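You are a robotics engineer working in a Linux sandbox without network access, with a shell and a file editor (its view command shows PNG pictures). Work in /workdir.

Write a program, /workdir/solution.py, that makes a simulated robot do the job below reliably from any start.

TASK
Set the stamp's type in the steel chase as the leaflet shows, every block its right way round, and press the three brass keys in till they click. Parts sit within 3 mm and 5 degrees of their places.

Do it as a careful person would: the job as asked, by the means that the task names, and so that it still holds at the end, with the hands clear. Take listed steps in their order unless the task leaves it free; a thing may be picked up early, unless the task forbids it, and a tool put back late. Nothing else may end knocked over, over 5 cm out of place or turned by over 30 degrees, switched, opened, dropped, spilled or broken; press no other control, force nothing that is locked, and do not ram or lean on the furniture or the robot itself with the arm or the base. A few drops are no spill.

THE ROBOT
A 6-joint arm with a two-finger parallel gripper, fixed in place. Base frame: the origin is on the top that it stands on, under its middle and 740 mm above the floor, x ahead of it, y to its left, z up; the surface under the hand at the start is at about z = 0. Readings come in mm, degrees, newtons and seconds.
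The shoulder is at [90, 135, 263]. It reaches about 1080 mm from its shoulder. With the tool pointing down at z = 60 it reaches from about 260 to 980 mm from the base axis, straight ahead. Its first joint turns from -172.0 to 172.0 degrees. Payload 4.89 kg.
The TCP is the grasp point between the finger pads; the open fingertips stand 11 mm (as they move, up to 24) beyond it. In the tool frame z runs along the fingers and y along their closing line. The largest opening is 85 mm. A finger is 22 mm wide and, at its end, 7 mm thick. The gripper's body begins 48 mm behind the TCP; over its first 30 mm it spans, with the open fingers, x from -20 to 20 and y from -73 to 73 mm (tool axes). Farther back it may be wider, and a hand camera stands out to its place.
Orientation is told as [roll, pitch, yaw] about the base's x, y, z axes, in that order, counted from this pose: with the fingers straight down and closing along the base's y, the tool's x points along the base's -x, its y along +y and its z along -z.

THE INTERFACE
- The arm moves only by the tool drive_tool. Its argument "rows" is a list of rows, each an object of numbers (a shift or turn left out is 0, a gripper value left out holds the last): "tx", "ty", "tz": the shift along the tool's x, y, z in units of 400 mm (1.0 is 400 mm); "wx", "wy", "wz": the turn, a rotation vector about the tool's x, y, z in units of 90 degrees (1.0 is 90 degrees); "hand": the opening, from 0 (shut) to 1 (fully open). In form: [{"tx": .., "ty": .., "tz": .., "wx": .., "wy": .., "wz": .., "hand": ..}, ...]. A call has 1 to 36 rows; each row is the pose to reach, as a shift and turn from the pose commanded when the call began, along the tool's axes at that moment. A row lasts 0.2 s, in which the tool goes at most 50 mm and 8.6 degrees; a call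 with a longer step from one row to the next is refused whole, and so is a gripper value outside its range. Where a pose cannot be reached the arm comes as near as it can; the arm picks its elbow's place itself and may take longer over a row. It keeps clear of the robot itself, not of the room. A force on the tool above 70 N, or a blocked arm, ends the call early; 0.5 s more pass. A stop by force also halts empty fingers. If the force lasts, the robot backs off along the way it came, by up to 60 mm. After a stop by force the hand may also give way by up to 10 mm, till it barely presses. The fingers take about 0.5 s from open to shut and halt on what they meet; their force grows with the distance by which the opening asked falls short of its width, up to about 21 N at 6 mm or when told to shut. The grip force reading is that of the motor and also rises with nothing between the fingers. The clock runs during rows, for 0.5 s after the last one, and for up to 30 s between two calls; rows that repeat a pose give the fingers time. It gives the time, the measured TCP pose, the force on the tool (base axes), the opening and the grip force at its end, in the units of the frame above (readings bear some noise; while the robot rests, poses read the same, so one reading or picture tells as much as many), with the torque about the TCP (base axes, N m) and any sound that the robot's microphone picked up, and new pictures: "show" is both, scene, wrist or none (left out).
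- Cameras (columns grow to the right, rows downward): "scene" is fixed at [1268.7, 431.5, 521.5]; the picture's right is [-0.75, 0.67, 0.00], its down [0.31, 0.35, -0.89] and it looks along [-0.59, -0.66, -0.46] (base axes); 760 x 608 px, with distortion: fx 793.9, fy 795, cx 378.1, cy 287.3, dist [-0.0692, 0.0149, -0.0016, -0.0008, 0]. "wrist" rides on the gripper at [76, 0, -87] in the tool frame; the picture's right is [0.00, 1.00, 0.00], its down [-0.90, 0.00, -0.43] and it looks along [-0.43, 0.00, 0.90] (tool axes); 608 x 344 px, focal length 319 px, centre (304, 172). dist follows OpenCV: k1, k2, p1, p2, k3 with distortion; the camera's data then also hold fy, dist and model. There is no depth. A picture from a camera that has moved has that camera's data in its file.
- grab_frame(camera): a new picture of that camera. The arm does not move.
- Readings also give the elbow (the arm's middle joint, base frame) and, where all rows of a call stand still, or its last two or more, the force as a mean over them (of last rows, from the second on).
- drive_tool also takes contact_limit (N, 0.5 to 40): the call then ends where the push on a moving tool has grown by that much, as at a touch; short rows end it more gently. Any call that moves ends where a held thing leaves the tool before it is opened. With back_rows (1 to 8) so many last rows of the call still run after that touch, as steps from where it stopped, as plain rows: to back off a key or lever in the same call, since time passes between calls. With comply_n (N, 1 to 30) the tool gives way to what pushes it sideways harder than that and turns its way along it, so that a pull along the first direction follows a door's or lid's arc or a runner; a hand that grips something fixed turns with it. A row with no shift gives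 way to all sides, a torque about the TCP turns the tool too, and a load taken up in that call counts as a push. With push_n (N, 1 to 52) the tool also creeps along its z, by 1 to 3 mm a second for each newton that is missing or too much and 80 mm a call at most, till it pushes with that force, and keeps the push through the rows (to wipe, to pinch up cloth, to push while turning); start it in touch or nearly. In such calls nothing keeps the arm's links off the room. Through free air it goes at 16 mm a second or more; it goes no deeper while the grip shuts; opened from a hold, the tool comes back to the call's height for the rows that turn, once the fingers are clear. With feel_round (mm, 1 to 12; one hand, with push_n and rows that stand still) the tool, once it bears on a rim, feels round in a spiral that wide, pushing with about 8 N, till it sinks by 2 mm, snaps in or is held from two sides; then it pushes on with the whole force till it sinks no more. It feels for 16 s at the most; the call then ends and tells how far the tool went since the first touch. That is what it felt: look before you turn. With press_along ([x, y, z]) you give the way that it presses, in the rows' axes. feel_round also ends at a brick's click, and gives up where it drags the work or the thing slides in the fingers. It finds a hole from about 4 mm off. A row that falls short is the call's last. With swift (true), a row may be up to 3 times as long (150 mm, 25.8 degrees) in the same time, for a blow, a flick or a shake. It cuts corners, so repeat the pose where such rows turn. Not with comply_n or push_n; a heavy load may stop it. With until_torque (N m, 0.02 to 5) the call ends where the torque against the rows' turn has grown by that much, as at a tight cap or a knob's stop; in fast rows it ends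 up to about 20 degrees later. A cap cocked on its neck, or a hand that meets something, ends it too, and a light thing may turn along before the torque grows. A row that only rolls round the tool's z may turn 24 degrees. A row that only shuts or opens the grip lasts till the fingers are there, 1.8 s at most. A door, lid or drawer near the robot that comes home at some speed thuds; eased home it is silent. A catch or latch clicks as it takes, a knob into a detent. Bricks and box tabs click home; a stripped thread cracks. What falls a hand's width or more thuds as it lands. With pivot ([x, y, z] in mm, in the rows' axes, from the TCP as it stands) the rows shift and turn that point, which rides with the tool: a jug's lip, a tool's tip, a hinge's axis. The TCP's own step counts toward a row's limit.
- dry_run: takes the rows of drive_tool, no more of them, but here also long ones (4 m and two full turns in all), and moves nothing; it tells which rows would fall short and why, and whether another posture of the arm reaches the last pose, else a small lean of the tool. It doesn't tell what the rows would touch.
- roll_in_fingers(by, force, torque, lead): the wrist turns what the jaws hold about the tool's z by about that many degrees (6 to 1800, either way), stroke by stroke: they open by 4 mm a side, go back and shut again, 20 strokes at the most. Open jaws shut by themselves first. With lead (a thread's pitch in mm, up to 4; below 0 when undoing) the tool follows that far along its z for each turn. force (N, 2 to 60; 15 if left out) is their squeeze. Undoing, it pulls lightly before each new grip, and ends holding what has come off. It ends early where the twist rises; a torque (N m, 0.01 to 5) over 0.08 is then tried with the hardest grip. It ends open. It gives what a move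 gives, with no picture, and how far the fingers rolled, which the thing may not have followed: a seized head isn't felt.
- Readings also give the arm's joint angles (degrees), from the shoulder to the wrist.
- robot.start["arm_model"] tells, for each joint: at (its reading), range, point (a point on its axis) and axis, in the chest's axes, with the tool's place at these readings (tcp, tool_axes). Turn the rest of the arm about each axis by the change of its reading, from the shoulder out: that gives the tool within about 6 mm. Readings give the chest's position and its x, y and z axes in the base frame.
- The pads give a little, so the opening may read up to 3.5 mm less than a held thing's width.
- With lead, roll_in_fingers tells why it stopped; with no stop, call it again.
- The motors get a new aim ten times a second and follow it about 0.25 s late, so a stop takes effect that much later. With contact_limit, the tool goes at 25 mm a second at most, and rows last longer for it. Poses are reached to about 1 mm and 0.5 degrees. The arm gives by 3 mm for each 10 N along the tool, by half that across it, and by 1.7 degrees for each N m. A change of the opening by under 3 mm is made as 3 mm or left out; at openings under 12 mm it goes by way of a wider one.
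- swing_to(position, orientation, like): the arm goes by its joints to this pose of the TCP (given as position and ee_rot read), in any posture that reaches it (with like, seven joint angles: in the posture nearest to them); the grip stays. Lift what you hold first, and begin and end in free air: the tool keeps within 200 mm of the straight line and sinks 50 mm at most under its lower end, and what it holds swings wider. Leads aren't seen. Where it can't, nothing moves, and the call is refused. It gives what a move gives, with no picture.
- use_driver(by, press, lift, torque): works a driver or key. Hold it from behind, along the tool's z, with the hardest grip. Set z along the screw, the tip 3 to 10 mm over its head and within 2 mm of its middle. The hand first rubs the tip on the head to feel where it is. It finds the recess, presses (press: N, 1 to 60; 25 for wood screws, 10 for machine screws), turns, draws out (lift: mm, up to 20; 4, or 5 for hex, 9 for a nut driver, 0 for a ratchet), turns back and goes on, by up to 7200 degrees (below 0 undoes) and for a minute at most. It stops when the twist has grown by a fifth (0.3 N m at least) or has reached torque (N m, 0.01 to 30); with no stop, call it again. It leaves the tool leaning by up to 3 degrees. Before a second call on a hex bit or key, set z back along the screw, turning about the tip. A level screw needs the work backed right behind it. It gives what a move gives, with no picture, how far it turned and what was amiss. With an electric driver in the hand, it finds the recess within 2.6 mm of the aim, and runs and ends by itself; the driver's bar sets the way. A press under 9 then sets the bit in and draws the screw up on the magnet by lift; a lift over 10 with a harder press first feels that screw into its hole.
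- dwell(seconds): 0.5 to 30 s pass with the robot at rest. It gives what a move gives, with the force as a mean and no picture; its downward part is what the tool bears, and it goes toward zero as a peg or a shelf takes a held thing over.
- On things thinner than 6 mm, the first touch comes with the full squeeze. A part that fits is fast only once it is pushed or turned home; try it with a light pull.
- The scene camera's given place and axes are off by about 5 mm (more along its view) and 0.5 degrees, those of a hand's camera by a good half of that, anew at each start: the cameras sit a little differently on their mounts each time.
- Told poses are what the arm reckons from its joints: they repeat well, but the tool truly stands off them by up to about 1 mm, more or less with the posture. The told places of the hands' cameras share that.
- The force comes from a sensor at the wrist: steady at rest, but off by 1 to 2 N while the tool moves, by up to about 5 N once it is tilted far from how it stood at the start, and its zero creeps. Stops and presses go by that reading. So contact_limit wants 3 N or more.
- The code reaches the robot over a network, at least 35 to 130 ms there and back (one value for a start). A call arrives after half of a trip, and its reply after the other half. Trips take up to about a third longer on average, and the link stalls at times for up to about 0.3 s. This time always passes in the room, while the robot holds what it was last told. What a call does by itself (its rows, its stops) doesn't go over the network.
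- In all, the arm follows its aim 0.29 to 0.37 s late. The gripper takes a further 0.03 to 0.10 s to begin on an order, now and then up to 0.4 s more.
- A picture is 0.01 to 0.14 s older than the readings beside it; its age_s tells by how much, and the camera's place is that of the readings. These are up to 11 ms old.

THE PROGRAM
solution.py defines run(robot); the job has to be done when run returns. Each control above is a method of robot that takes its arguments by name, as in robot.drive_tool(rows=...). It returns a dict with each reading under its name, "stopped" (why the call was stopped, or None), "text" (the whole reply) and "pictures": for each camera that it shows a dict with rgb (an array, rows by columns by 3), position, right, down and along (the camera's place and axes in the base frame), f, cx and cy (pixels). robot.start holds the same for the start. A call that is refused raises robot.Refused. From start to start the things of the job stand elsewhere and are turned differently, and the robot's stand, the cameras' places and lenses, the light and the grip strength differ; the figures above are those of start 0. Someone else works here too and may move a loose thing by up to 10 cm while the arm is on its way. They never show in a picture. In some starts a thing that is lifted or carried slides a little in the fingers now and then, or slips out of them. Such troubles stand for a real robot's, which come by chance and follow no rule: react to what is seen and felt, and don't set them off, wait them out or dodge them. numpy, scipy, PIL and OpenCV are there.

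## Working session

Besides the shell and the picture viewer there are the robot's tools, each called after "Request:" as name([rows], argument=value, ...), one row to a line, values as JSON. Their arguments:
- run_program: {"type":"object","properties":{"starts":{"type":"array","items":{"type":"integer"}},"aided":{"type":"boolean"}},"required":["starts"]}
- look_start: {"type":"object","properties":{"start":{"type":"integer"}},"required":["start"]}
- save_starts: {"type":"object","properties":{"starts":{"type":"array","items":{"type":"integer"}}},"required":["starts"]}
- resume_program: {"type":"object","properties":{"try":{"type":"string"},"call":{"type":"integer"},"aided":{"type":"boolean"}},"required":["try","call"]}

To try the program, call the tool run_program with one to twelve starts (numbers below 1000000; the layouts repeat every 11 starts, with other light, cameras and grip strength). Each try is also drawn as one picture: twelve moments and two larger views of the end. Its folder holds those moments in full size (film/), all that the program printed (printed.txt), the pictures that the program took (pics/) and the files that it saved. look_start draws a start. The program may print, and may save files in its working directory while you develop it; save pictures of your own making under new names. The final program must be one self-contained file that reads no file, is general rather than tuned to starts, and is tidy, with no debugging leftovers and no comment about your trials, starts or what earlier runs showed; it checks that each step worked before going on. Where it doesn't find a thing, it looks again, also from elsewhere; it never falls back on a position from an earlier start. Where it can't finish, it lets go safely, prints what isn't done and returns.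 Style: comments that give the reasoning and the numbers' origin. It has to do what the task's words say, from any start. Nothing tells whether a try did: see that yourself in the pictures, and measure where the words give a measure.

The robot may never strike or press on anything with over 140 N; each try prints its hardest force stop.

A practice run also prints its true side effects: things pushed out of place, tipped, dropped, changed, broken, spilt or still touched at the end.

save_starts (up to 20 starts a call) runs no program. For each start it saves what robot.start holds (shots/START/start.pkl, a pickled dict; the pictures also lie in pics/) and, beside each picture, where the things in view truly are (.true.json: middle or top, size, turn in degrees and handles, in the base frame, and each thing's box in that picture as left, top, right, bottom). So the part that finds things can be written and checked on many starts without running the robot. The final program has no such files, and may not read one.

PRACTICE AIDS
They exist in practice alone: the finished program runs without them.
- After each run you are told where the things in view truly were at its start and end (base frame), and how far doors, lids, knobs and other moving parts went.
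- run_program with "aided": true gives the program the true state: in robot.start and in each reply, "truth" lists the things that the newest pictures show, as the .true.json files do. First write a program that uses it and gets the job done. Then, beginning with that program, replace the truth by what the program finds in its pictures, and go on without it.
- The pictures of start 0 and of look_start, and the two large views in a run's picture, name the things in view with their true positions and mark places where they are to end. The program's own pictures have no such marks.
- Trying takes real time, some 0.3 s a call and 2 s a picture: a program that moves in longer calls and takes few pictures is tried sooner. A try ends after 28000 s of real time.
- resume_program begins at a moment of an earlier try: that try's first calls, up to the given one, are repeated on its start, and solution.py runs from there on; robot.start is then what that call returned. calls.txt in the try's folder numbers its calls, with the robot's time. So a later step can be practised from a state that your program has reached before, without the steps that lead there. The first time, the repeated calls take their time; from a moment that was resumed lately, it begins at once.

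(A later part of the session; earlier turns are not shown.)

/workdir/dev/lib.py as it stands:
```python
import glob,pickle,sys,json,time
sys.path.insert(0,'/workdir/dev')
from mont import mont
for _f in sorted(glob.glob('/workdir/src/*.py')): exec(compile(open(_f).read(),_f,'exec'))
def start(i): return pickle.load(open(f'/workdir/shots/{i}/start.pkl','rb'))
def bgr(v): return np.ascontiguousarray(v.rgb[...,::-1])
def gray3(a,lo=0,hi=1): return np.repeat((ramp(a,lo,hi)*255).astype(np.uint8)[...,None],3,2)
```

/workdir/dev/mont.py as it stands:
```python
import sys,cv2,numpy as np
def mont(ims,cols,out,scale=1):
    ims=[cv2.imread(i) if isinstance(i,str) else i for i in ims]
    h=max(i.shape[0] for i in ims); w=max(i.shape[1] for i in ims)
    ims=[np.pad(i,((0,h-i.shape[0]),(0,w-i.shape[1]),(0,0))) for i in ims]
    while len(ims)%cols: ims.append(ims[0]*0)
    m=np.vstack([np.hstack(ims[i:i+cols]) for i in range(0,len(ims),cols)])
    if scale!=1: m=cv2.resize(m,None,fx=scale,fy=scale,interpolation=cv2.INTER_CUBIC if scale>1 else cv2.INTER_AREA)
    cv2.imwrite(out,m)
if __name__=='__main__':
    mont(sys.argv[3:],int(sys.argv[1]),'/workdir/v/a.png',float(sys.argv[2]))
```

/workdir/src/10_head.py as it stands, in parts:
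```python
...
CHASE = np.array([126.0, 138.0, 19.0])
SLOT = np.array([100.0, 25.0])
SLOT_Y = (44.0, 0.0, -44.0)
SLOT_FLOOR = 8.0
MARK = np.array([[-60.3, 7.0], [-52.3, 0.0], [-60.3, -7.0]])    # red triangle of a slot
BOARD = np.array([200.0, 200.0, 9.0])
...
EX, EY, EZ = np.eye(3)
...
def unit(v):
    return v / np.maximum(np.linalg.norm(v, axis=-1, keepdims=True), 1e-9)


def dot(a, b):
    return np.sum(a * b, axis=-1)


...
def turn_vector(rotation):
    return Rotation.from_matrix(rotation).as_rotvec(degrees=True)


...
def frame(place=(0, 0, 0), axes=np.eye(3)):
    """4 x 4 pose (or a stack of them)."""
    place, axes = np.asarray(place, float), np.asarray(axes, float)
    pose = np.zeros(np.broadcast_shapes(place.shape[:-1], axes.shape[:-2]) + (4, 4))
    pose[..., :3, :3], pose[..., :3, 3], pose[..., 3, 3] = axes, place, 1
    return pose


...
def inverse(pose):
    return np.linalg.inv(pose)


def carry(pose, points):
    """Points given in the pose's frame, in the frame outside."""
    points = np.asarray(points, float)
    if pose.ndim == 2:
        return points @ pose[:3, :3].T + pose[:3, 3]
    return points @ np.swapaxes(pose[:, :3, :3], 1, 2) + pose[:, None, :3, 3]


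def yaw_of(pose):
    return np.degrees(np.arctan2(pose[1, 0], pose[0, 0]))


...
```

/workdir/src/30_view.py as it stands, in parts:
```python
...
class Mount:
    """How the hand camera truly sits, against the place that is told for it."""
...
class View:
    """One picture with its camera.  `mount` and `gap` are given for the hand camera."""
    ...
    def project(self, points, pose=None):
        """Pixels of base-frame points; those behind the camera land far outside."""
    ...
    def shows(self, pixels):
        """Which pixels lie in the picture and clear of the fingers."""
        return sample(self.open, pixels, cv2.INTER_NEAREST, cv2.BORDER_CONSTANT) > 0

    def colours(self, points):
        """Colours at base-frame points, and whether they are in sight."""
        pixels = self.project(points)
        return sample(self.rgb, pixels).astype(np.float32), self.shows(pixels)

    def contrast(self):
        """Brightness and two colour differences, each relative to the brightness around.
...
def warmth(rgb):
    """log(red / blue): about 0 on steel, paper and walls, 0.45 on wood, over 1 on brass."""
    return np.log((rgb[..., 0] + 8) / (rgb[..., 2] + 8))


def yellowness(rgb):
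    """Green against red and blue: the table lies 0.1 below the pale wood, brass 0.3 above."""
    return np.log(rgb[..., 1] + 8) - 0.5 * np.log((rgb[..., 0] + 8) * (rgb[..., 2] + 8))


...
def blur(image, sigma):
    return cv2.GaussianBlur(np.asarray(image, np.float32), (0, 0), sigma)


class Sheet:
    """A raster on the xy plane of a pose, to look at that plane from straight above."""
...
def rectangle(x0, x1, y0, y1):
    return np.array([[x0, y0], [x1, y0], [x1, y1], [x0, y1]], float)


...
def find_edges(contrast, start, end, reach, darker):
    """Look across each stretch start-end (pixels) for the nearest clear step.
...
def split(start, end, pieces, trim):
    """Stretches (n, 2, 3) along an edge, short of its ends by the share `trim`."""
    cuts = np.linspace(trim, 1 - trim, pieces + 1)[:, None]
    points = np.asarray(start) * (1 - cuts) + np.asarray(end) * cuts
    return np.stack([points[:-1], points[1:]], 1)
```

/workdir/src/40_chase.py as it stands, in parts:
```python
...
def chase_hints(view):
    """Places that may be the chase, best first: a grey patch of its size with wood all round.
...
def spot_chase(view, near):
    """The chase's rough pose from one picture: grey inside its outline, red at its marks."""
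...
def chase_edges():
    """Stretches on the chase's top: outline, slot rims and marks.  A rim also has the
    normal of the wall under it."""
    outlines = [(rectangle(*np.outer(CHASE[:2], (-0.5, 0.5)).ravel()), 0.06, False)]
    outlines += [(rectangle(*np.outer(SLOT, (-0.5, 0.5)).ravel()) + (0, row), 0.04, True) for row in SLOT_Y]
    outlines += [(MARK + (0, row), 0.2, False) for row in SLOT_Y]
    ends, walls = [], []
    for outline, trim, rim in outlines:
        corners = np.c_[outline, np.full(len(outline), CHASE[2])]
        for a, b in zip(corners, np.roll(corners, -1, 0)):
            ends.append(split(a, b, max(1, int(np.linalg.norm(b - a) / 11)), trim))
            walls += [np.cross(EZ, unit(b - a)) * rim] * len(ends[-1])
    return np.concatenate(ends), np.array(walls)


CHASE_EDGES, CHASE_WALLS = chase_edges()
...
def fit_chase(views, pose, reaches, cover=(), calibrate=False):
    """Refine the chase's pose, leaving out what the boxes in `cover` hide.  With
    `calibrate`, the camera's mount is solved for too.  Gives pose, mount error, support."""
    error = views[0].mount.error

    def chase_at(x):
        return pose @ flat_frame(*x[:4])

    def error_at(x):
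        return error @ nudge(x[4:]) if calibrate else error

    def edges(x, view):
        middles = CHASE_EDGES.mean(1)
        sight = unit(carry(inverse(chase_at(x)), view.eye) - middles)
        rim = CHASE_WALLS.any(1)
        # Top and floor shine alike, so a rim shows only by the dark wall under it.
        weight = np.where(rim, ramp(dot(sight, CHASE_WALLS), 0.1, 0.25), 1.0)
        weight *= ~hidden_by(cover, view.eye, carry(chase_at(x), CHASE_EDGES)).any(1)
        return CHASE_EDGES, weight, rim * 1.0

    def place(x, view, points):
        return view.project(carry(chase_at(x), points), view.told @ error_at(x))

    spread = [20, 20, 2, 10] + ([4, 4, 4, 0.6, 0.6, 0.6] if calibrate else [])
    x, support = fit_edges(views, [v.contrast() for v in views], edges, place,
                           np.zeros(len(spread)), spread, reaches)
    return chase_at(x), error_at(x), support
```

Request:
run_program(starts=[0,3,4,9,17,21,2,29], aided=true)

```text
start 0: the program ran to its end; ended at 209 s after 61 calls; force stops 0; side effects: none; picture: runs/007_start0/film.png
truly, at the start (base frame, mm): letter h block middle [712.0, -232.0, 12.0], turned -32.0 degrees; letter a block middle [1022.0, -77.0, 21.0], turned 26.0 degrees; letter n block middle [950.0, -214.0, 21.0], turned 82.0 degrees; letter d block middle [846.0, -111.0, 21.0], turned -19.0 degrees; letter m block middle [996.0, -153.0, 21.0], turned -88.0 degrees; letter a block middle [868.0, -217.0, 21.0], turned -174.0 degrees; letter d block middle [941.0, -82.0, 21.0], turned 78.0 degrees; letter e block middle [963.0, -349.0, 12.0], turned -40.0 degrees; star block middle [541.0, -137.0, 21.0], turned 175.0 degrees; moon block middle [572.0, -212.0, 21.0], turned -41.0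 degrees; heart block middle [336.0, -141.0, 12.0], turned -129.0 degrees; tree block middle [577.0, -269.0, 12.0], turned -90.0 degrees; brass key middle [614.0, -122.0, 17.0], turned -38.0 degrees; brass key middle [518.0, -54.0, 17.0], turned 93.0 degrees; brass key middle [467.0, -96.0, 17.0], turned -27.0 degrees; ornament board middle [541.0, -137.0, 5.0], turned -179.0 degrees
truly, at the end (base frame, mm): letter h block middle [712.0, -232.0, 12.0], turned -32.0 degrees; letter a block middle [1022.0, -77.0, 21.0], turned 26.0 degrees; letter n block middle [950.0, -214.0, 21.0], turned 82.0 degrees; letter d block middle [846.0, -111.0, 21.0], turned -19.0 degrees; letter m block middle [910.0, -156.0, 21.0], turned -86.0 degrees; letter a block middle [868.0, -217.0, 21.0], turned -174.0 degrees; letter d block middle [941.0, -82.0, 21.0], turned 78.0 degrees; letter e block middle [963.0, -349.0, 12.0], turned -40.0 degrees; star block middle [541.0, -137.0, 21.0], turned 175.0 degrees; moon block middle [572.0, -212.0, 21.0], turned -41.0 degrees; heart block middle [336.0, -141.0, 12.0], turned -129.0 degrees; tree block middle [577.0, -269.0, 12.0], turned -90.0 degrees; brass key middle [614.0, -122.0, 17.0], turned -38.0 degrees; brass key middle [518.0, -54.0, 17.0], turned 93.0 degrees; brass key middle [467.0, -96.0, 17.0], turned -27.0 degrees; ornament board middle [541.0, -137.0, 5.0], turned -179.0 degrees
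179.0, 'tilt': 0, 'foot_top_z': [0.0, 9.0]}], 'pictures': {}}
{'stopped': None, 'text': 'every row is in reach', 'every row is in reach': '', 'truth': [{'name': 'letter h block', 'centre': [712.0, -232.0, 12.0], 'size': [21.0, 24.0, 23.0], 'yaw': -32.0, 'tilt': 0, 'foot_top_z': [0.0, 23.0]}, {'name': 'letter a block', 'centre': [1022.0, -77.0, 21.0], 'size': [22.0, 24.0, 23.0], 'yaw': 26.0, 'tilt': 0, 'foot_top_z': [9.0, 32.0]}, {'name': 'letter n block', 'centre': [950.0, -214.0, 21.0], 'size': [20.0, 24.0, 23.0], 'yaw': 82.0, 'tilt': 0, 'foot_top_z': [9.0, 32.0]}, {'name': 'letter d block', 'centre': [846.0, -111.0, 21.0], 'size': [19.0, 24.0, 23.0], 'yaw': -19.0, 'tilt': 0, 'foot_top_z': [9.0, 32.0]}, {'name': 'letter m block', 'centre': [996.0, -153.0, 21.0], 'size': [25.0, 24.0, 23.0], 'yaw': -88.0, 'tilt': 0, 'foot_top_z': [9.0, 32.0]}, {'name': 'letter a block', 'centre': [868.0, -217.0, 21.0], 'size': [22.0, 24.0, 23.0], 'yaw': -174.0, 'tilt': 0, 'foot_top_z': [9.0, 32.0]}, {'name': 'letter d block', 'centre': [941.0, -82.0, 21.0], 'size': [19.0, 24.0, 23.0], 'yaw': 78.0, 'tilt': 0, 'foot_top_z': [9.0, 32.0]}, {'name': 'letter e block', 'centre': [963.0, -349.0, 12.0], 'size': [16.0, 24.0, 23.0], 'yaw': -40.0, 'tilt': 0, 'foot_top_z': [0.0, 23.0]}, {'name': 'star block', 'centre': [541.0, -137.0, 21.0], 'size': [23.0, 24.0, 23.0], 'yaw': 175.0, 'tilt': 0, 'foot_top_z': [9.0, 32.0]}, {'name': 'moon block', 'centre': [572.0, -212.0, 21.0], 'size': [18.0, 24.0, 23.0], 'yaw': -41.0, 'tilt': 0, 'foot_top_z': [9.0, 32.0]}, {'name': 'heart block', 'centre': [336.0, -141.0, 12.0], 'size': [21.0, 24.0, 23.0], 'yaw': -129.0, 'tilt': 0, 'foot_top_z': [0.0, 23.0]}, {'name': 'tree block', 'centre': [577.0, -269.0, 12.0], 'size': [20.0, 24.0, 23.0], 'yaw': -90.0, 'tilt': 0, 'foot_top_z':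 [0.0, 23.0]}, {'name': 'brass key', 'centre': [614.0, -122.0, 17.0], 'size': [16.0, 24.0, 22.0], 'yaw': -38.0, 'tilt': 90, 'foot_top_z': [9.0, 25.0]}, {'name': 'brass key', 'centre': [518.0, -54.0, 17.0], 'size': [16.0, 24.0, 22.0], 'yaw': 93.0, 'tilt': 90, 'foot_top_z': [9.0, 25.0]}, {'name': 'brass key', 'centre': [467.0, -96.0, 17.0], 'size': [16.0, 24.0, 22.0], 'yaw': -27.0, 'tilt': 90, 'foot_top_z': [9.0, 25.0]}, {'name': 'ornament board', 'centre': [541.0, -137.0, 5.0], 'size': [200.0, 200.0, 9.0], 'yaw': -179.0, 'tilt': 0, 'foot_top_z': [0.0, 9.0]}], 'pictures': {}}
chase [ 722.75117421 -124.16562603   -6.80633956] 179.95545492189837 0.9836839169691226
154.88388299942017

start 3: the program ran to its end; ended at 212 s after 60 calls; force stops 0; side effects: none; picture: runs/007_start3/film.png
truly, at the start (base frame, mm): letter h block middle [466.0, -702.0, 21.0], turned -3.0 degrees; letter a block middle [665.0, -758.0, 21.0], turned -119.0 degrees; letter n block middle [461.0, -843.0, 12.0], turned -59.0 degrees; letter d block middle [547.0, -668.0, 21.0], turned 131.0 degrees; letter m block middle [595.0, -803.0, 21.0], turned -132.0 degrees; letter a block middle [385.0, -736.0, 11.0], turned 22.0 degrees; letter d block middle [593.0, -712.0, 21.0], turned -38.0 degrees; letter e block middle [560.0, -882.0, 21.0], turned 142.0 degrees; star block middle [250.0, -474.0, 21.0], turned 139.0 degrees; moon block middle [241.0, -630.0, 9.0], turned 38.0 degrees; heart block middle [151.0, -502.0, 21.0], turned -140.0 degrees; tree block middle [184.0, -527.0, 21.0], turned -41.0 degrees; brass key middle [341.0, -395.0, 11.0], turned 47.0 degrees; brass key middle [287.0, -422.0, 20.0], turned 145.0 degrees; brass key middle [264.0, -341.0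, 12.0], turned 79.0 degrees; ornament board middle [250.0, -474.0, 5.0], turned 145.0 degrees
truly, at the end (base frame, mm): letter h block middle [466.0, -702.0, 21.0], turned -3.0 degrees; letter a block middle [665.0, -758.0, 21.0], turned -119.0 degrees; letter n block middle [461.0, -843.0, 12.0], turned -59.0 degrees; letter d block middle [547.0, -668.0, 21.0], turned 131.0 degrees; letter m block middle [595.0, -803.0, 21.0], turned -132.0 degrees; letter a block middle [385.0, -736.0, 11.0], turned 22.0 degrees; letter d block middle [593.0, -712.0, 21.0], turned -38.0 degrees; letter e block middle [560.0, -882.0, 21.0], turned 142.0 degrees; star block middle [250.0, -474.0, 21.0], turned 139.0 degrees; moon block middle [241.0, -630.0, 9.0], turned 38.0 degrees; heart block middle [151.0, -502.0, 21.0], turned -140.0 degrees; tree block middle [184.0, -527.0, 21.0], turned -41.0 degrees; brass key middle [341.0, -395.0, 11.0], turned 47.0 degrees; brass key middle [287.0, -422.0, 20.0], turned 145.0 degrees; brass key middle [264.0, -341.0, 12.0], turned 79.0 degrees; ornament board middle [250.0, -474.0, 5.0], turned 145.0 degrees
chase [ 423.26143098 -599.66133748   -0.97477838] 135.30350532180174 0.9857957989731178
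150.82167267799377

start 4: the program ran to its end; ended at 202 s after 58 calls; force stops 0; side effects: none; picture: runs/007_start4/film.png
truly, at the start (base frame, mm): letter h block middle [806.0, -81.0, 12.0], turned -103.0 degrees; letter a block middle [1014.0, 8.0, 21.0], turned -145.0 degrees; letter n block middle [951.0, -125.0, 21.0], turned -10.0 degrees; letter d block middle [868.0, 11.0, 21.0], turned 175.0 degrees; letter m block middle [996.0, -53.0, 21.0], turned -88.0 degrees; letter a block middle [709.0, -123.0, 12.0], turned -54.0 degrees; letter d block middle [932.0, 11.0, 21.0], turned 6.0 degrees; letter e block middle [1021.0, -187.0, 12.0], turned 152.0 degrees; star block middle [512.0, -53.0, 21.0], turned 174.0 degrees; moon block middle [662.0, -126.0, 12.0], turned -91.0 degrees; heart block middle [459.0, -130.0, 21.0], turned 7.0 degrees; tree block middle [602.0, -129.0, 21.0], turned 113.0 degrees; brass key middle [633.0, 11.0, 8.0], turned 75.0 degrees; brass key middle [544.0, 90.0, 8.0], turned 55.0 degrees; brass key middle [400.0, -1.0, 12.0], turned -172.0 degrees
truly, at the end (base frame, mm): letter h block middle [806.0, -81.0, 12.0], turned -103.0 degrees; letter a block middle [1014.0, 8.0, 21.0], turned -145.0 degrees; letter n block middle [951.0, -125.0, 21.0], turned -10.0 degrees; letter d block middle [868.0, 11.0, 21.0], turned 175.0 degrees; letter m block middle [898.0, -33.0, 21.0], turned -92.0 degrees; letter a block middle [709.0, -123.0, 12.0], turned -54.0 degrees; letter d block middle [932.0, 11.0, 21.0], turned 6.0 degrees; letter e block middle [1021.0, -187.0, 12.0], turned 152.0 degrees; star block middle [512.0, -53.0, 21.0], turned 174.0 degrees; moon block middle [662.0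, -126.0, 12.0], turned -91.0 degrees; heart block middle [459.0, -130.0, 21.0], turned 7.0 degrees; tree block middle [602.0, -129.0, 21.0], turned 113.0 degrees; brass key middle [633.0, 11.0, 8.0], turned 75.0 degrees; brass key middle [544.0, 90.0, 8.0], turned 55.0 degrees; brass key middle [400.0, -1.0, 12.0], turned -172.0 degrees; ornament board middle [512.0, -53.0, 5.0], turned 180.0 degrees
chase [721.26067637 -23.73473451  -3.84725871] 179.89453470908464 0.9908238475426039
147.90715718269348

start 9: the program ran to its end; ended at 201 s after 58 calls; force stops 0; side effects: none; picture: runs/007_start9/film.png
truly, at the start (base frame, mm): letter h block middle [720.0, -511.0, 21.0], turned -56.0 degrees; letter a block middle [844.0, -528.0, 21.0], turned 75.0 degrees; letter n block middle [702.0, -600.0, 21.0], turned -49.0 degrees; letter d block middle [747.0, -465.0, 21.0], turned 130.0 degrees; letter m block middle [792.0, -600.0, 21.0], turned -133.0 degrees; letter a block middle [597.0, -502.0, 12.0], turned -161.0 degrees; letter d block middle [792.0, -510.0, 21.0], turned -39.0 degrees; letter e block middle [686.0, -663.0, 8.0], turned 153.0 degrees; star block middle [474.0, -272.0, 21.0], turned 128.0 degrees; moon block middle [469.0, -405.0, 21.0], turned -1.0 degrees; heart block middle [323.0, -144.0, 12.0], turned -136.0 degrees; tree block middle [371.0, -280.0, 21.0], turned -171.0 degrees; brass key middle [584.0, -192.0, 8.0], turned -42.0 degrees; brass key middle [530.0, -143.0, 8.0], turned -23.0 degrees; brass key middle [443.0, -136.0, 11.0], turned 109.0 degrees; ornament board middle [474.0, -272.0, 5.0], turned 134.0 degrees
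truly, at the end (base frame, mm): letter h block middle [720.0, -511.0, 21.0], turned -56.0 degrees; letter a block middle [844.0, -528.0, 21.0], turned 75.0 degrees; letter n block middle [755.0, -542.0, 21.0], turned -48.0 degrees; letter d block middle [747.0, -465.0, 21.0], turned 130.0 degrees; letter m block middle [792.0, -600.0, 21.0], turned -133.0 degrees; letter a block middle [597.0, -502.0, 12.0], turned -161.0 degrees; letter d block middle [792.0, -510.0, 21.0], turned -39.0 degrees; letter e block middle [686.0, -663.0, 8.0], turned 153.0 degrees; star block middle [474.0, -272.0, 21.0], turned 128.0 degrees; moon block middle [469.0, -405.0, 21.0], turned -1.0 degrees; heart block middle [323.0, -144.0, 12.0], turned -136.0 degrees; tree block middle [371.0, -280.0, 21.0], turned -171.0 degrees; brass key middle [584.0, -192.0, 8.0], turned -42.0 degrees; brass key middle [530.0, -143.0, 8.0], turned -23.0 degrees; brass key middle [443.0, -136.0, 11.0], turned 109.0 degrees; ornament board middle [474.0, -272.0, 5.0], turned 134.0 degrees
chase [ 634.81789275 -388.23816143   -1.15553248] 135.26565686346157 0.9810354811878442
148.04257154464722

start 17: the program ran to its end; ended at 189 s after 56 calls; force stops 0; side effects: none; picture: runs/007_start17/film.png
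truly, at the start (base frame, mm): letter h block middle [618.0, -203.0, 21.0], turned -176.0 degrees; letter a block middle [748.0, 1.0, 12.0], turned -8.0 degrees; letter n block middle [686.0, -335.0, 10.0], turned -122.0 degrees; letter d block middle [618.0, -139.0, 21.0], turned 175.0 degrees; letter m block middle [746.0, -203.0, 21.0], turned -88.0 degrees; letter a block middle [559.0, -296.0, 11.0], turned 104.0 degrees; letter d block middle [709.0, -138.0, 21.0], turned 43.0 degrees; letter e block middle [779.0, -373.0, 12.0], turned 1.0 degrees; star block middle [257.0, -206.0, 21.0], turned 172.0 degrees; moon block middle [292.0, -302.0, 21.0], turned 70.0 degrees; heart block middle [191.0, -268.0, 21.0], turned -4.0 degrees; tree block middle [255.0, -270.0, 21.0], turned -177.0 degrees; brass key middle [375.0, -169.0, 8.0], turned -50.0 degrees; brass key middle [260.0, -50.0, 8.0], turned 138.0 degrees; brass key middle [224.0, -163.0, 17.0], turned 90.0 degrees; letter board middle [682.0, -203.0, 5.0], turned -180.0 degrees
truly, at the end (base frame, mm): letter h block middle [618.0, -203.0, 21.0], turned -176.0 degrees; letter a block middle [748.0, 1.0, 12.0], turned -8.0 degrees; letter n block middle [686.0, -335.0, 10.0], turned -122.0 degrees; letter d block middle [618.0, -139.0, 21.0], turned 175.0 degrees; letter m block middle [746.0, -203.0, 21.0], turned -88.0 degrees; letter a block middle [559.0, -296.0, 11.0], turned 104.0 degrees; letter d block middle [709.0, -138.0, 21.0], turned 43.0 degrees; letter e block middle [779.0, -373.0, 12.0], turned 1.0 degrees; star block middle [257.0, -206.0, 21.0], turned 172.0 degrees; moon block middle [292.0, -302.0, 21.0], turned 70.0 degrees; heart block middle [191.0, -268.0, 21.0],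 turned -4.0 degrees; tree block middle [255.0, -270.0, 21.0], turned -177.0 degrees; brass key middle [375.0, -169.0, 8.0], turned -50.0 degrees; brass key middle [260.0, -50.0, 8.0], turned 138.0 degrees; brass key middle [224.0, -163.0, 17.0], turned 90.0 degrees; ornament board middle [257.0, -206.0, 5.0], turned 178.0 degrees
chase [ 472.66420546 -174.32902511   -7.24400659] 179.9597160285101 0.9783176956939537
137.38707399368286

start 21: the program ran to its end; ended at 211 s after 59 calls; force stops 0; side effects: none; picture: runs/007_start21/film.png
truly, at the start (base frame, mm): letter h block middle [647.0, -580.0, 21.0], turned 139.0 degrees; letter a block middle [918.0, -600.0, 12.0], turned 129.0 degrees; letter n block middle [671.0, -703.0, 21.0], turned 86.0 degrees; letter d block middle [615.0, -517.0, 12.0], turned 70.0 degrees; letter m block middle [738.0, -671.0, 21.0], turned -133.0 degrees; letter a block middle [548.0, -579.0, 12.0], turned 69.0 degrees; letter d block middle [739.0, -593.0, 21.0], turned -154.0 degrees; letter e block middle [865.0, -672.0, 12.0], turned 39.0 degrees; star block middle [397.0, -300.0, 21.0], turned 132.0 degrees; moon block middle [508.0, -591.0, 12.0], turned 23.0 degrees; heart block middle [239.0, -371.0, 12.0], turned -22.0 degrees; tree block middle [366.0, -469.0, 12.0], turned 34.0 degrees; brass key middle [513.0, -282.0, 17.0], turned 34.0 degrees; brass key middle [440.0, -253.0, 20.0], turned 138.0 degrees; brass key middle [388.0, -235.0, 17.0], turned 86.0 degrees
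truly, at the end (base frame, mm): letter h block middle [647.0, -580.0, 21.0], turned 139.0 degrees; letter a block middle [918.0, -600.0, 12.0], turned 129.0 degrees; letter n block middle [671.0, -703.0, 21.0], turned 86.0 degrees; letter d block middle [615.0, -517.0, 12.0], turned 70.0 degrees; letter m block middle [738.0, -671.0, 21.0], turned -133.0 degrees; letter a block middle [548.0, -579.0, 12.0], turned 69.0 degrees; letter d block middle [739.0, -593.0, 21.0], turned -154.0 degrees; letter e block middle [865.0, -672.0, 12.0], turned 39.0 degrees; star block middle [397.0, -300.0, 21.0], turned 132.0 degrees; moon block middle [508.0, -591.0, 12.0], turned 23.0 degrees; heart block middle [239.0, -371.0, 12.0], turned -22.0 degrees; tree block middle [366.0, -469.0, 12.0], turned 34.0 degrees; brass key middle [513.0, -282.0, 17.0], turned 34.0 degrees; brass key middle [440.0, -253.0, 20.0], turned 138.0 degrees; brass key middle [388.0, -235.0, 17.0], turned 86.0 degrees; ornament board middle [397.0, -300.0, 5.0], turned 138.0 degrees
chase [ 562.9310145  -454.2762011     1.58275196] 135.2684281847322 0.9821822615422887
153.87305116653442

start 2: the program ran to its end; ended at 203 s after 60 calls; force stops 0; side effects: none; picture: runs/007_start2/film.png
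truly, at the start (base frame, mm): letter h block middle [486.0, -706.0, 21.0], turned -128.0 degrees; letter a block middle [697.0, -792.0, 12.0], turned -130.0 degrees; letter n block middle [506.0, -812.0, 21.0], turned -49.0 degrees; letter d block middle [551.0, -676.0, 21.0], turned 130.0 degrees; letter m block middle [596.0, -812.0, 21.0], turned -133.0 degrees; letter a block middle [449.0, -768.0, 21.0], turned 29.0 degrees; letter d block middle [596.0, -722.0, 21.0], turned -39.0 degrees; letter e block middle [438.0, -923.0, 12.0], turned -21.0 degrees; star block middle [266.0, -471.0, 21.0], turned 129.0 degrees; moon block middle [234.0, -558.0, 21.0], turned -118.0 degrees; heart block middle [143.0, -377.0, 12.0], turned -33.0 degrees; tree block middle [206.0, -501.0, 21.0], turned 87.0 degrees; brass key middle [392.0, -393.0, 8.0], turned -126.0 degrees; brass key middle [338.0, -376.0, 8.0], turned -89.0 degrees; brass key middle [278.0, -398.0, 17.0], turned -136.0 degrees
truly, at the end (base frame, mm): letter h block middle [486.0, -706.0, 21.0], turned -128.0 degrees; letter a block middle [697.0, -792.0, 12.0], turned -130.0 degrees; letter n block middle [506.0, -812.0, 21.0], turned -49.0 degrees; letter d block middle [551.0, -676.0, 21.0], turned 130.0 degrees; letter m block middle [596.0, -812.0, 21.0], turned -133.0 degrees; letter a block middle [449.0, -768.0, 21.0], turned 29.0 degrees; letter d block middle [596.0, -722.0, 21.0], turned -39.0 degrees; letter e block middle [438.0, -923.0, 12.0], turned -21.0 degrees; star block middle [266.0, -471.0, 21.0], turned 129.0 degrees; moon block middle [234.0, -558.0, 21.0], turned -118.0 degrees; heart block middle [143.0, -377.0, 12.0], turned -33.0 degrees; tree block middle [206.0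, -501.0, 21.0], turned 87.0 degrees; brass key middle [392.0, -393.0, 8.0], turned -126.0 degrees; brass key middle [338.0, -376.0, 8.0], turned -89.0 degrees; brass key middle [278.0, -398.0, 17.0], turned -136.0 degrees; ornament board middle [266.0, -471.0, 5.0], turned 135.0 degrees
chase [ 422.94164075 -595.46894416   -4.42097503] 135.2130010605271 0.9810833706716204
149.59416794776917

start 29: the program ran to its end; ended at 197 s after 57 calls; force stops 0; side effects: none; picture: runs/007_start29/film.png
truly, at the start (base frame, mm): letter h block middle [568.0, -253.0, 21.0], turned -176.0 degrees; letter a block middle [731.0, -169.0, 21.0], turned -48.0 degrees; letter n block middle [656.0, -381.0, 10.0], turned 171.0 degrees; letter d block middle [568.0, -189.0, 21.0], turned 175.0 degrees; letter m block middle [696.0, -253.0, 21.0], turned -88.0 degrees; letter a block middle [473.0, -357.0, 12.0], turned -14.0 degrees; letter d block middle [665.0, -188.0, 21.0], turned 151.0 degrees; letter e block middle [729.0, -323.0, 21.0], turned 6.0 degrees; star block middle [206.0, -255.0, 21.0], turned -177.0 degrees; moon block middle [345.0, -322.0, 12.0], turned 109.0 degrees; heart block middle [197.0, -380.0, 12.0], turned -15.0 degrees; tree block middle [271.0, -270.0, 21.0], turned -36.0 degrees; brass key middle [307.0, -167.0, 12.0], turned -23.0 degrees; brass key middle [293.0, -224.0, 17.0], turned 19.0 degrees; brass key middle [133.0, -250.0, 17.0], turned -178.0 degrees; stamp leaflet middle [412.0, -504.0, 133.0], turned -175.0 degrees
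truly, at the end (base frame, mm): letter h block middle [568.0, -253.0, 21.0], turned -176.0 degrees; letter a block middle [731.0, -169.0, 21.0], turned -48.0 degrees; letter n block middle [656.0, -381.0, 10.0], turned 171.0 degrees; letter d block middle [568.0, -189.0, 21.0], turned 175.0 degrees; letter m block middle [696.0, -253.0, 21.0], turned -88.0 degrees; letter a block middle [473.0, -357.0, 12.0], turned -14.0 degrees; letter d block middle [665.0, -188.0, 21.0], turned 151.0 degrees; letter e block middle [729.0, -323.0, 21.0], turned 6.0 degrees; star block middle [206.0, -255.0, 21.0], turned -177.0 degrees; moon block middle [345.0, -322.0, 12.0], turned 109.0 degrees; heart block middle [197.0, -380.0, 12.0], turned -15.0 degrees; tree block middle [271.0, -270.0, 21.0], turned -36.0 degrees; brass key middle [307.0, -167.0, 12.0], turned -23.0 degrees; brass key middle [293.0, -224.0, 17.0], turned 19.0 degrees; brass key middle [133.0, -250.0, 17.0], turned -178.0 degrees; ornament board middle [206.0, -255.0, 5.0], turned -171.0 degrees
chase [ 422.68203887 -222.65289707   -2.63872408] -179.92221014676414 0.9844084506232701
142.12368893623352
```

```bash
cd /workdir
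cat > dev/data.py <<'EOF'
exec(open('/workdir/dev/lib.py').read())
import os
RUNS=['006_start7','006_start12']+['007_start%d'%i for i in (0,3,4,9,17,21,2,29)]
def load(r,verbose=False):
    L=pickle.load(open(f'/workdir/runs/{r}/log.pkl','rb')); m=Mount()
    V=[View(l['pictures']['wrist'],m,l['finger_gap']) for l in L]
    for v,l in zip(V,L): v.tag=l['tag']; v.truth=l['truth']
    f=f'/workdir/runs/{r}/cal.pkl'
    if os.path.exists(f) and not verbose: p,m.error=pickle.load(open(f,'rb')); return V,p
    hint=chase_hints(View(start(int(r.split('start')[1]))['pictures']['scene']))[0]
    p=spot_chase(V[0],hint); p,_,s=fit_chase(V[:1],p,(5,3,2,1.5))
    C=[v for v in V if v.tag=='chase']
    p[2,3]=0
    p,m.error,s=fit_chase(C+V[:1],p,(12,9,6,4,3,2,1.5,1.5),calibrate=True)
    if verbose:
        print(r,p[:3,3].round(2),round(yaw_of(p),2),round(s,2),m.error[:3,3].round(2),turn_vector(m.error[:3,:3]).round(2))
        print('    ',[(fit_chase([v],p,(3,2,1.5))[0][:3,3]-p[:3,3]).round(2).tolist() for v in C+V[:1]])
    pickle.dump((p,m.error),open(f,'wb'))
    return V,p
EOF
python3 - <<'EOF'
exec(open('/workdir/dev/data.py').read())
res=[]
for r in RUNS:
    V,p=load(r,True)
    acc=np.zeros(len(CHASE_EDGES)); cnt=acc.copy()
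    for v in V:
        if v.tag!='chase': continue
        px=v.project(carry(p,CHASE_EDGES)); rim=CHASE_WALLS.any(1)
        sight=unit(carry(inverse(p),v.eye)-CHASE_EDGES.mean(1))
        n,o,s=find_edges(v.contrast(),px[:,0],px[:,1],2.5,rim*1.)
        inw=np.cross(EZ,unit(CHASE_EDGES[:,1]-CHASE_EDGES[:,0]))
        sc=dot(v.project(carry(p,CHASE_EDGES.mean(1)+inw))-v.project(carry(p,CHASE_EDGES.mean(1))),n)
        w=v.shows(px).all(1)*(s>.04)*np.where(rim,dot(sight,CHASE_WALLS)>.25,1)
        acc+=w*o/sc; cnt+=w
    res.append(acc/np.where(cnt>0,cnt,np.nan))
res=np.array(res); d=unit(CHASE_EDGES[:,1]-CHASE_EDGES[:,0]); g=np.r_[0,np.cumsum(np.abs(np.diff(d,axis=0)).sum(1)>.01)]
import warnings; warnings.simplefilter('ignore')
for k in np.unique(g): 
    x=np.nanmedian(res[:,g==k],axis=1); print(CHASE_EDGES[g==k].mean((0,1))[:2].round(1),'inward %.2f +- %.2f'%(np.nanmedian(x),np.nanstd(x)),end=' | ')
EOF
```

```text
006_start7 [ 422.31 -223.07   -0.54] -179.47 0.93 [ 1.69 -4.15 -1.12] [-0.12  0.16 -0.47]
     [[0.01, -0.11, -0.18], [-0.1, -0.03, 0.02], [-0.24, 0.05, 0.36], [0.11, 0.07, -0.16], [-0.03, -0.04, 0.36]]
006_start12 [ 7.2261e+02 -2.3200e+01 -6.0000e-02] 179.6 0.94 [ 0.9   1.07 -0.86] [ 0.38 -0.17  0.23]
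     [[-0.05, -0.03, -0.21], [0.01, -0.01, 0.02], [-0.1, -0.08, 0.27], [0.01, 0.0, -0.08], [-0.05, -0.12, 1.24]]
007_start0 [ 7.2186e+02 -1.2318e+02  4.3000e-01] 179.97 0.95 [ 1.19  0.89 -7.65] [-0.01 -0.03  0.01]
     [[-0.11, 0.01, 0.1], [0.12, 0.12, -0.0], [0.03, -0.09, -0.02], [-0.01, 0.01, -0.05], [0.04, 0.01, 0.05]]
007_start3 [ 4.2351e+02 -5.9749e+02 -3.0000e-01] 134.88 0.94 [-0.42  2.3  -0.16] [0.09 0.17 0.5 ]
     [[0.01, -0.02, -0.04], [0.08, 0.04, 0.21], [-0.02, -0.18, -0.06], [-0.07, 0.17, -0.09], [0.06, 0.01, -0.18]]
007_start4 [ 7.215e+02 -2.276e+01 -5.000e-01] 180.0 0.95 [ 1.02 -1.41 -3.63] [-0.2  -0.04 -0.02]
     [[-0.06, -0.0, 0.1], [0.05, 0.09, 0.01], [0.02, -0.02, -0.04], [0.02, 0.01, -0.09], [-0.0, 0.01, -0.4]]
007_start9 [ 6.3571e+02 -3.8512e+02 -3.0000e-02] 135.41 0.95 [ 1.5   0.14 -0.92] [-0.13  0.25 -0.1 ]
     [[0.03, -0.03, -0.19], [-0.06, -0.04, 0.22], [0.06, -0.01, -0.05], [-0.07, 0.02, 0.06], [0.03, -0.04, -0.31]]
007_start17 [ 471.93 -172.71   -0.56] 179.59 0.93 [ 2.81 -0.2  -8.2 ] [-0.07 -0.34  0.31]
     [[-0.23, 0.04, -0.33], [0.06, -0.03, 0.11], [-0.03, 0.02, 0.19], [0.01, -0.14, 0.05], [-0.03, -0.11, 0.61]]
007_start21 [ 5.6526e+02 -4.5518e+02  4.2000e-01] 135.06 0.95 [0.84 0.74 2.17] [-0.17 -0.11  0.16]
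     [[-0.04, 0.06, 0.11], [0.04, -0.01, 0.05], [0.12, 0.07, -0.23], [0.01, -0.08, 0.06], [-0.05, -0.03, -0.69]]
007_start2 [ 423.55 -597.38   -0.77] 134.7 0.94 [-0.73  1.19 -4.12] [-0.14 -0.2   0.5 ]
     [[-0.04, -0.0, 0.02], [-0.03, -0.01, 0.09], [-0.04, 0.14, 0.06], [0.11, -0.02, -0.25], [-0.09, -0.05, 0.41]]
007_start29 [ 422.33 -222.94   -0.6 ] 179.92 0.93 [-1.04 -0.05 -2.29] [-0.03  0.12  0.21]
     [[0.04, -0.15, -0.06], [-0.14, -0.02, 0.13], [-0.07, 0.07, -0.07], [0.11, 0.1, -0.13], [0.02, 0.0, -0.04]]
[ -0. -69.] inward -0.00 +- 0.05 | [63. -0.] inward 0.07 +- 0.02 | [ 0. 69.] inward -0.05 +- 0.04 | [-63.   0.] inward 0.07 +- 0.06 | [-0.  31.5] inward -0.02 +- 0.03 | [50. 44.] inward 0.04 +- 0.12 | [ 0.  56.5] inward -0.02 +- 0.11 | [-50.  44.] inward 0.46 +- 0.18 | [ -0.  -12.5] inward 0.02 +- 0.05 | [50.  0.] inward 0.04 +- 0.10 | [ 0.  12.5] inward 0.04 +- 0.05 | [-50.   0.] inward 0.47 +- 0.13 | [ -0.  -56.5] inward -0.09 +- 0.07 | [ 50. -44.] inward 0.02 +- 0.14 | [  0.  -31.5] inward nan +- nan | [-50. -44.] inward 0.52 +- 0.16 | [-56.3  47.5] inward 0.16 +- 0.03 | [-56.3  40.5] inward -0.14 +- 0.03 | [-60.3  44. ] inward 0.15 +- 0.06 | [-56.3   3.5] inward -0.04 +- 0.04 | [-56.3  -3.5] inward -0.02 +- 0.03 | [-60.3   0. ] inward 0.12 +- 0.07 | [-56.3 -40.5] inward -0.22 +- 0.05 | [-56.3 -47.5] inward 0.14 +- 0.04 | [-60.3 -44. ] inward 0.12 +- 0.08 | 
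```

```bash
cd /workdir; python3 - <<'EOF'
s=open('src/10_head.py').read()
s=s.replace("SLOT = np.array([100.0, 25.0])\n","SLOT_X, SLOT_WIDTH = (-49.5, 50.0), 25.0\n").replace("[[-60.3, 7.0], [-52.3, 0.0], [-60.3, -7.0]]","[[-60.2, 7.0], [-52.3, 0.0], [-60.2, -7.0]]")
open('src/10_head.py','w').write(s)
s=open('src/40_chase.py').read()
s=s.replace("rectangle(*np.outer(SLOT, (-0.5, 0.5)).ravel()) + (0, row)","rectangle(*SLOT_X, row - SLOT_WIDTH / 2, row + SLOT_WIDTH / 2)")
s=s.replace("([4, 4, 4, 0.6, 0.6, 0.6] if","([4, 4, 7, 0.6, 0.6, 0.6] if")
open('src/40_chase.py','w').write(s)
EOF
python3 - <<'EOF'
exec(open('/workdir/dev/data.py').read())
ims=[]
for r in RUNS:
    V,p=load(r); S=[v for v in V if v.tag in('first','survey')]
    sh=Sheet(p@frame((0,30,3)),560,380,3.)
    C=[v.colours(sh.points) for v in S]
    ring=(np.abs(sh.local[...,0])<70)&(np.abs(np.abs(sh.local[...,1]+30)-100)<15)
    out=[]
    for c,s in C:
        if (s&ring).sum()>100: c=c[s&ring]; out.append('%.2f/%.2f/%d'%(np.median(warmth(c)),np.median(yellowness(c)),np.median(c)))
    bd=(np.abs(sh.local[...,0]+210)<60)&(np.abs(sh.local[...,1])<60); out.append('board')
    for c,s in C:
        if (s&bd).sum()>100: c=c[s&bd]; out.append('%.2f/%.2f/%d'%(np.median(warmth(c)),np.median(yellowness(c)),np.median(c)))
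    print(r,*out)
    if r in (RUNS[0],RUNS[1],RUNS[4],RUNS[5]):
        n=sum(s for c,s in C)+1e-6
        mean=sum(c*s[...,None] for c,s in C)/n[...,None]
        W=np.max([blur(warmth(c),.8)*s for c,s in C],0)
        Y=sum(yellowness(c)*s for c,s in C)/n
        ims+=[mean[::-1,:,::-1].astype(np.uint8),gray3(W[::-1],0,.8),gray3(Y[::-1],-.15,.2),gray3(n[::-1],0,4)]
mont(ims,4,'v/a.png',1.15)
EOF
```

```text
006_start7 0.43/-0.04/111 0.44/-0.04/98 0.46/-0.04/110 0.46/-0.04/116 board 0.41/0.01/165 0.42/0.01/165 0.38/0.00/152 0.43/0.01/157 0.44/0.01/175
006_start12 0.21/-0.01/129 0.21/-0.00/112 0.22/-0.00/122 0.22/-0.01/130 0.23/-0.01/112 board 0.20/0.05/184 0.20/0.04/179 0.17/0.04/196 0.20/0.05/181 0.22/0.05/178
007_start0 0.23/-0.02/133 0.22/-0.02/126 0.24/-0.01/133 0.26/-0.02/128 0.24/-0.02/123 0.25/-0.02/136 board 0.22/0.03/198 0.23/0.03/184 0.18/0.03/196 0.24/0.03/176
007_start3 0.29/-0.04/94 0.26/-0.05/102 0.27/-0.05/96 0.32/-0.04/98 board 0.29/0.01/147 0.27/0.00/152 0.23/0.00/145 0.30/0.00/135 0.31/0.01/154
007_start4 0.27/-0.01/141 0.29/-0.01/115 0.30/-0.01/133 0.29/-0.02/137 0.30/-0.01/130 board 0.27/0.03/208 0.28/0.03/189 0.24/0.03/206 0.26/0.04/189 0.29/0.04/213
007_start9 0.37/-0.02/104 0.35/-0.03/112 0.36/-0.02/102 0.39/-0.02/105 0.38/-0.03/119 board 0.36/0.03/153 0.37/0.02/161 0.31/0.02/148 0.37/0.03/158
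007_start17 0.35/-0.06/111 0.36/-0.05/96 0.38/-0.05/100 0.38/-0.05/100 0.39/-0.05/104 board 0.33/-0.00/165 0.34/-0.00/155 0.31/-0.01/152 0.35/-0.00/162 0.36/-0.00/161 0.36/-0.00/142
007_start21 0.40/-0.04/87 0.39/-0.05/89 0.39/-0.04/81 0.41/-0.04/88 0.40/-0.05/100 board 0.38/0.01/126 0.39/0.01/129 0.34/0.00/132 0.39/0.01/130
007_start2 0.39/-0.00/94 0.37/-0.01/95 0.37/-0.01/104 0.42/0.00/111 board 0.38/0.05/140 0.38/0.05/141 0.33/0.04/134 0.41/0.05/126 0.41/0.06/163
007_start29 0.41/-0.02/105 0.38/-0.03/107 0.37/-0.03/122 0.39/-0.03/111 0.47/-0.01/88 0.41/-0.01/100 board 0.39/0.03/151 0.37/0.03/155 0.33/0.02/163 0.40/0.03/144
```

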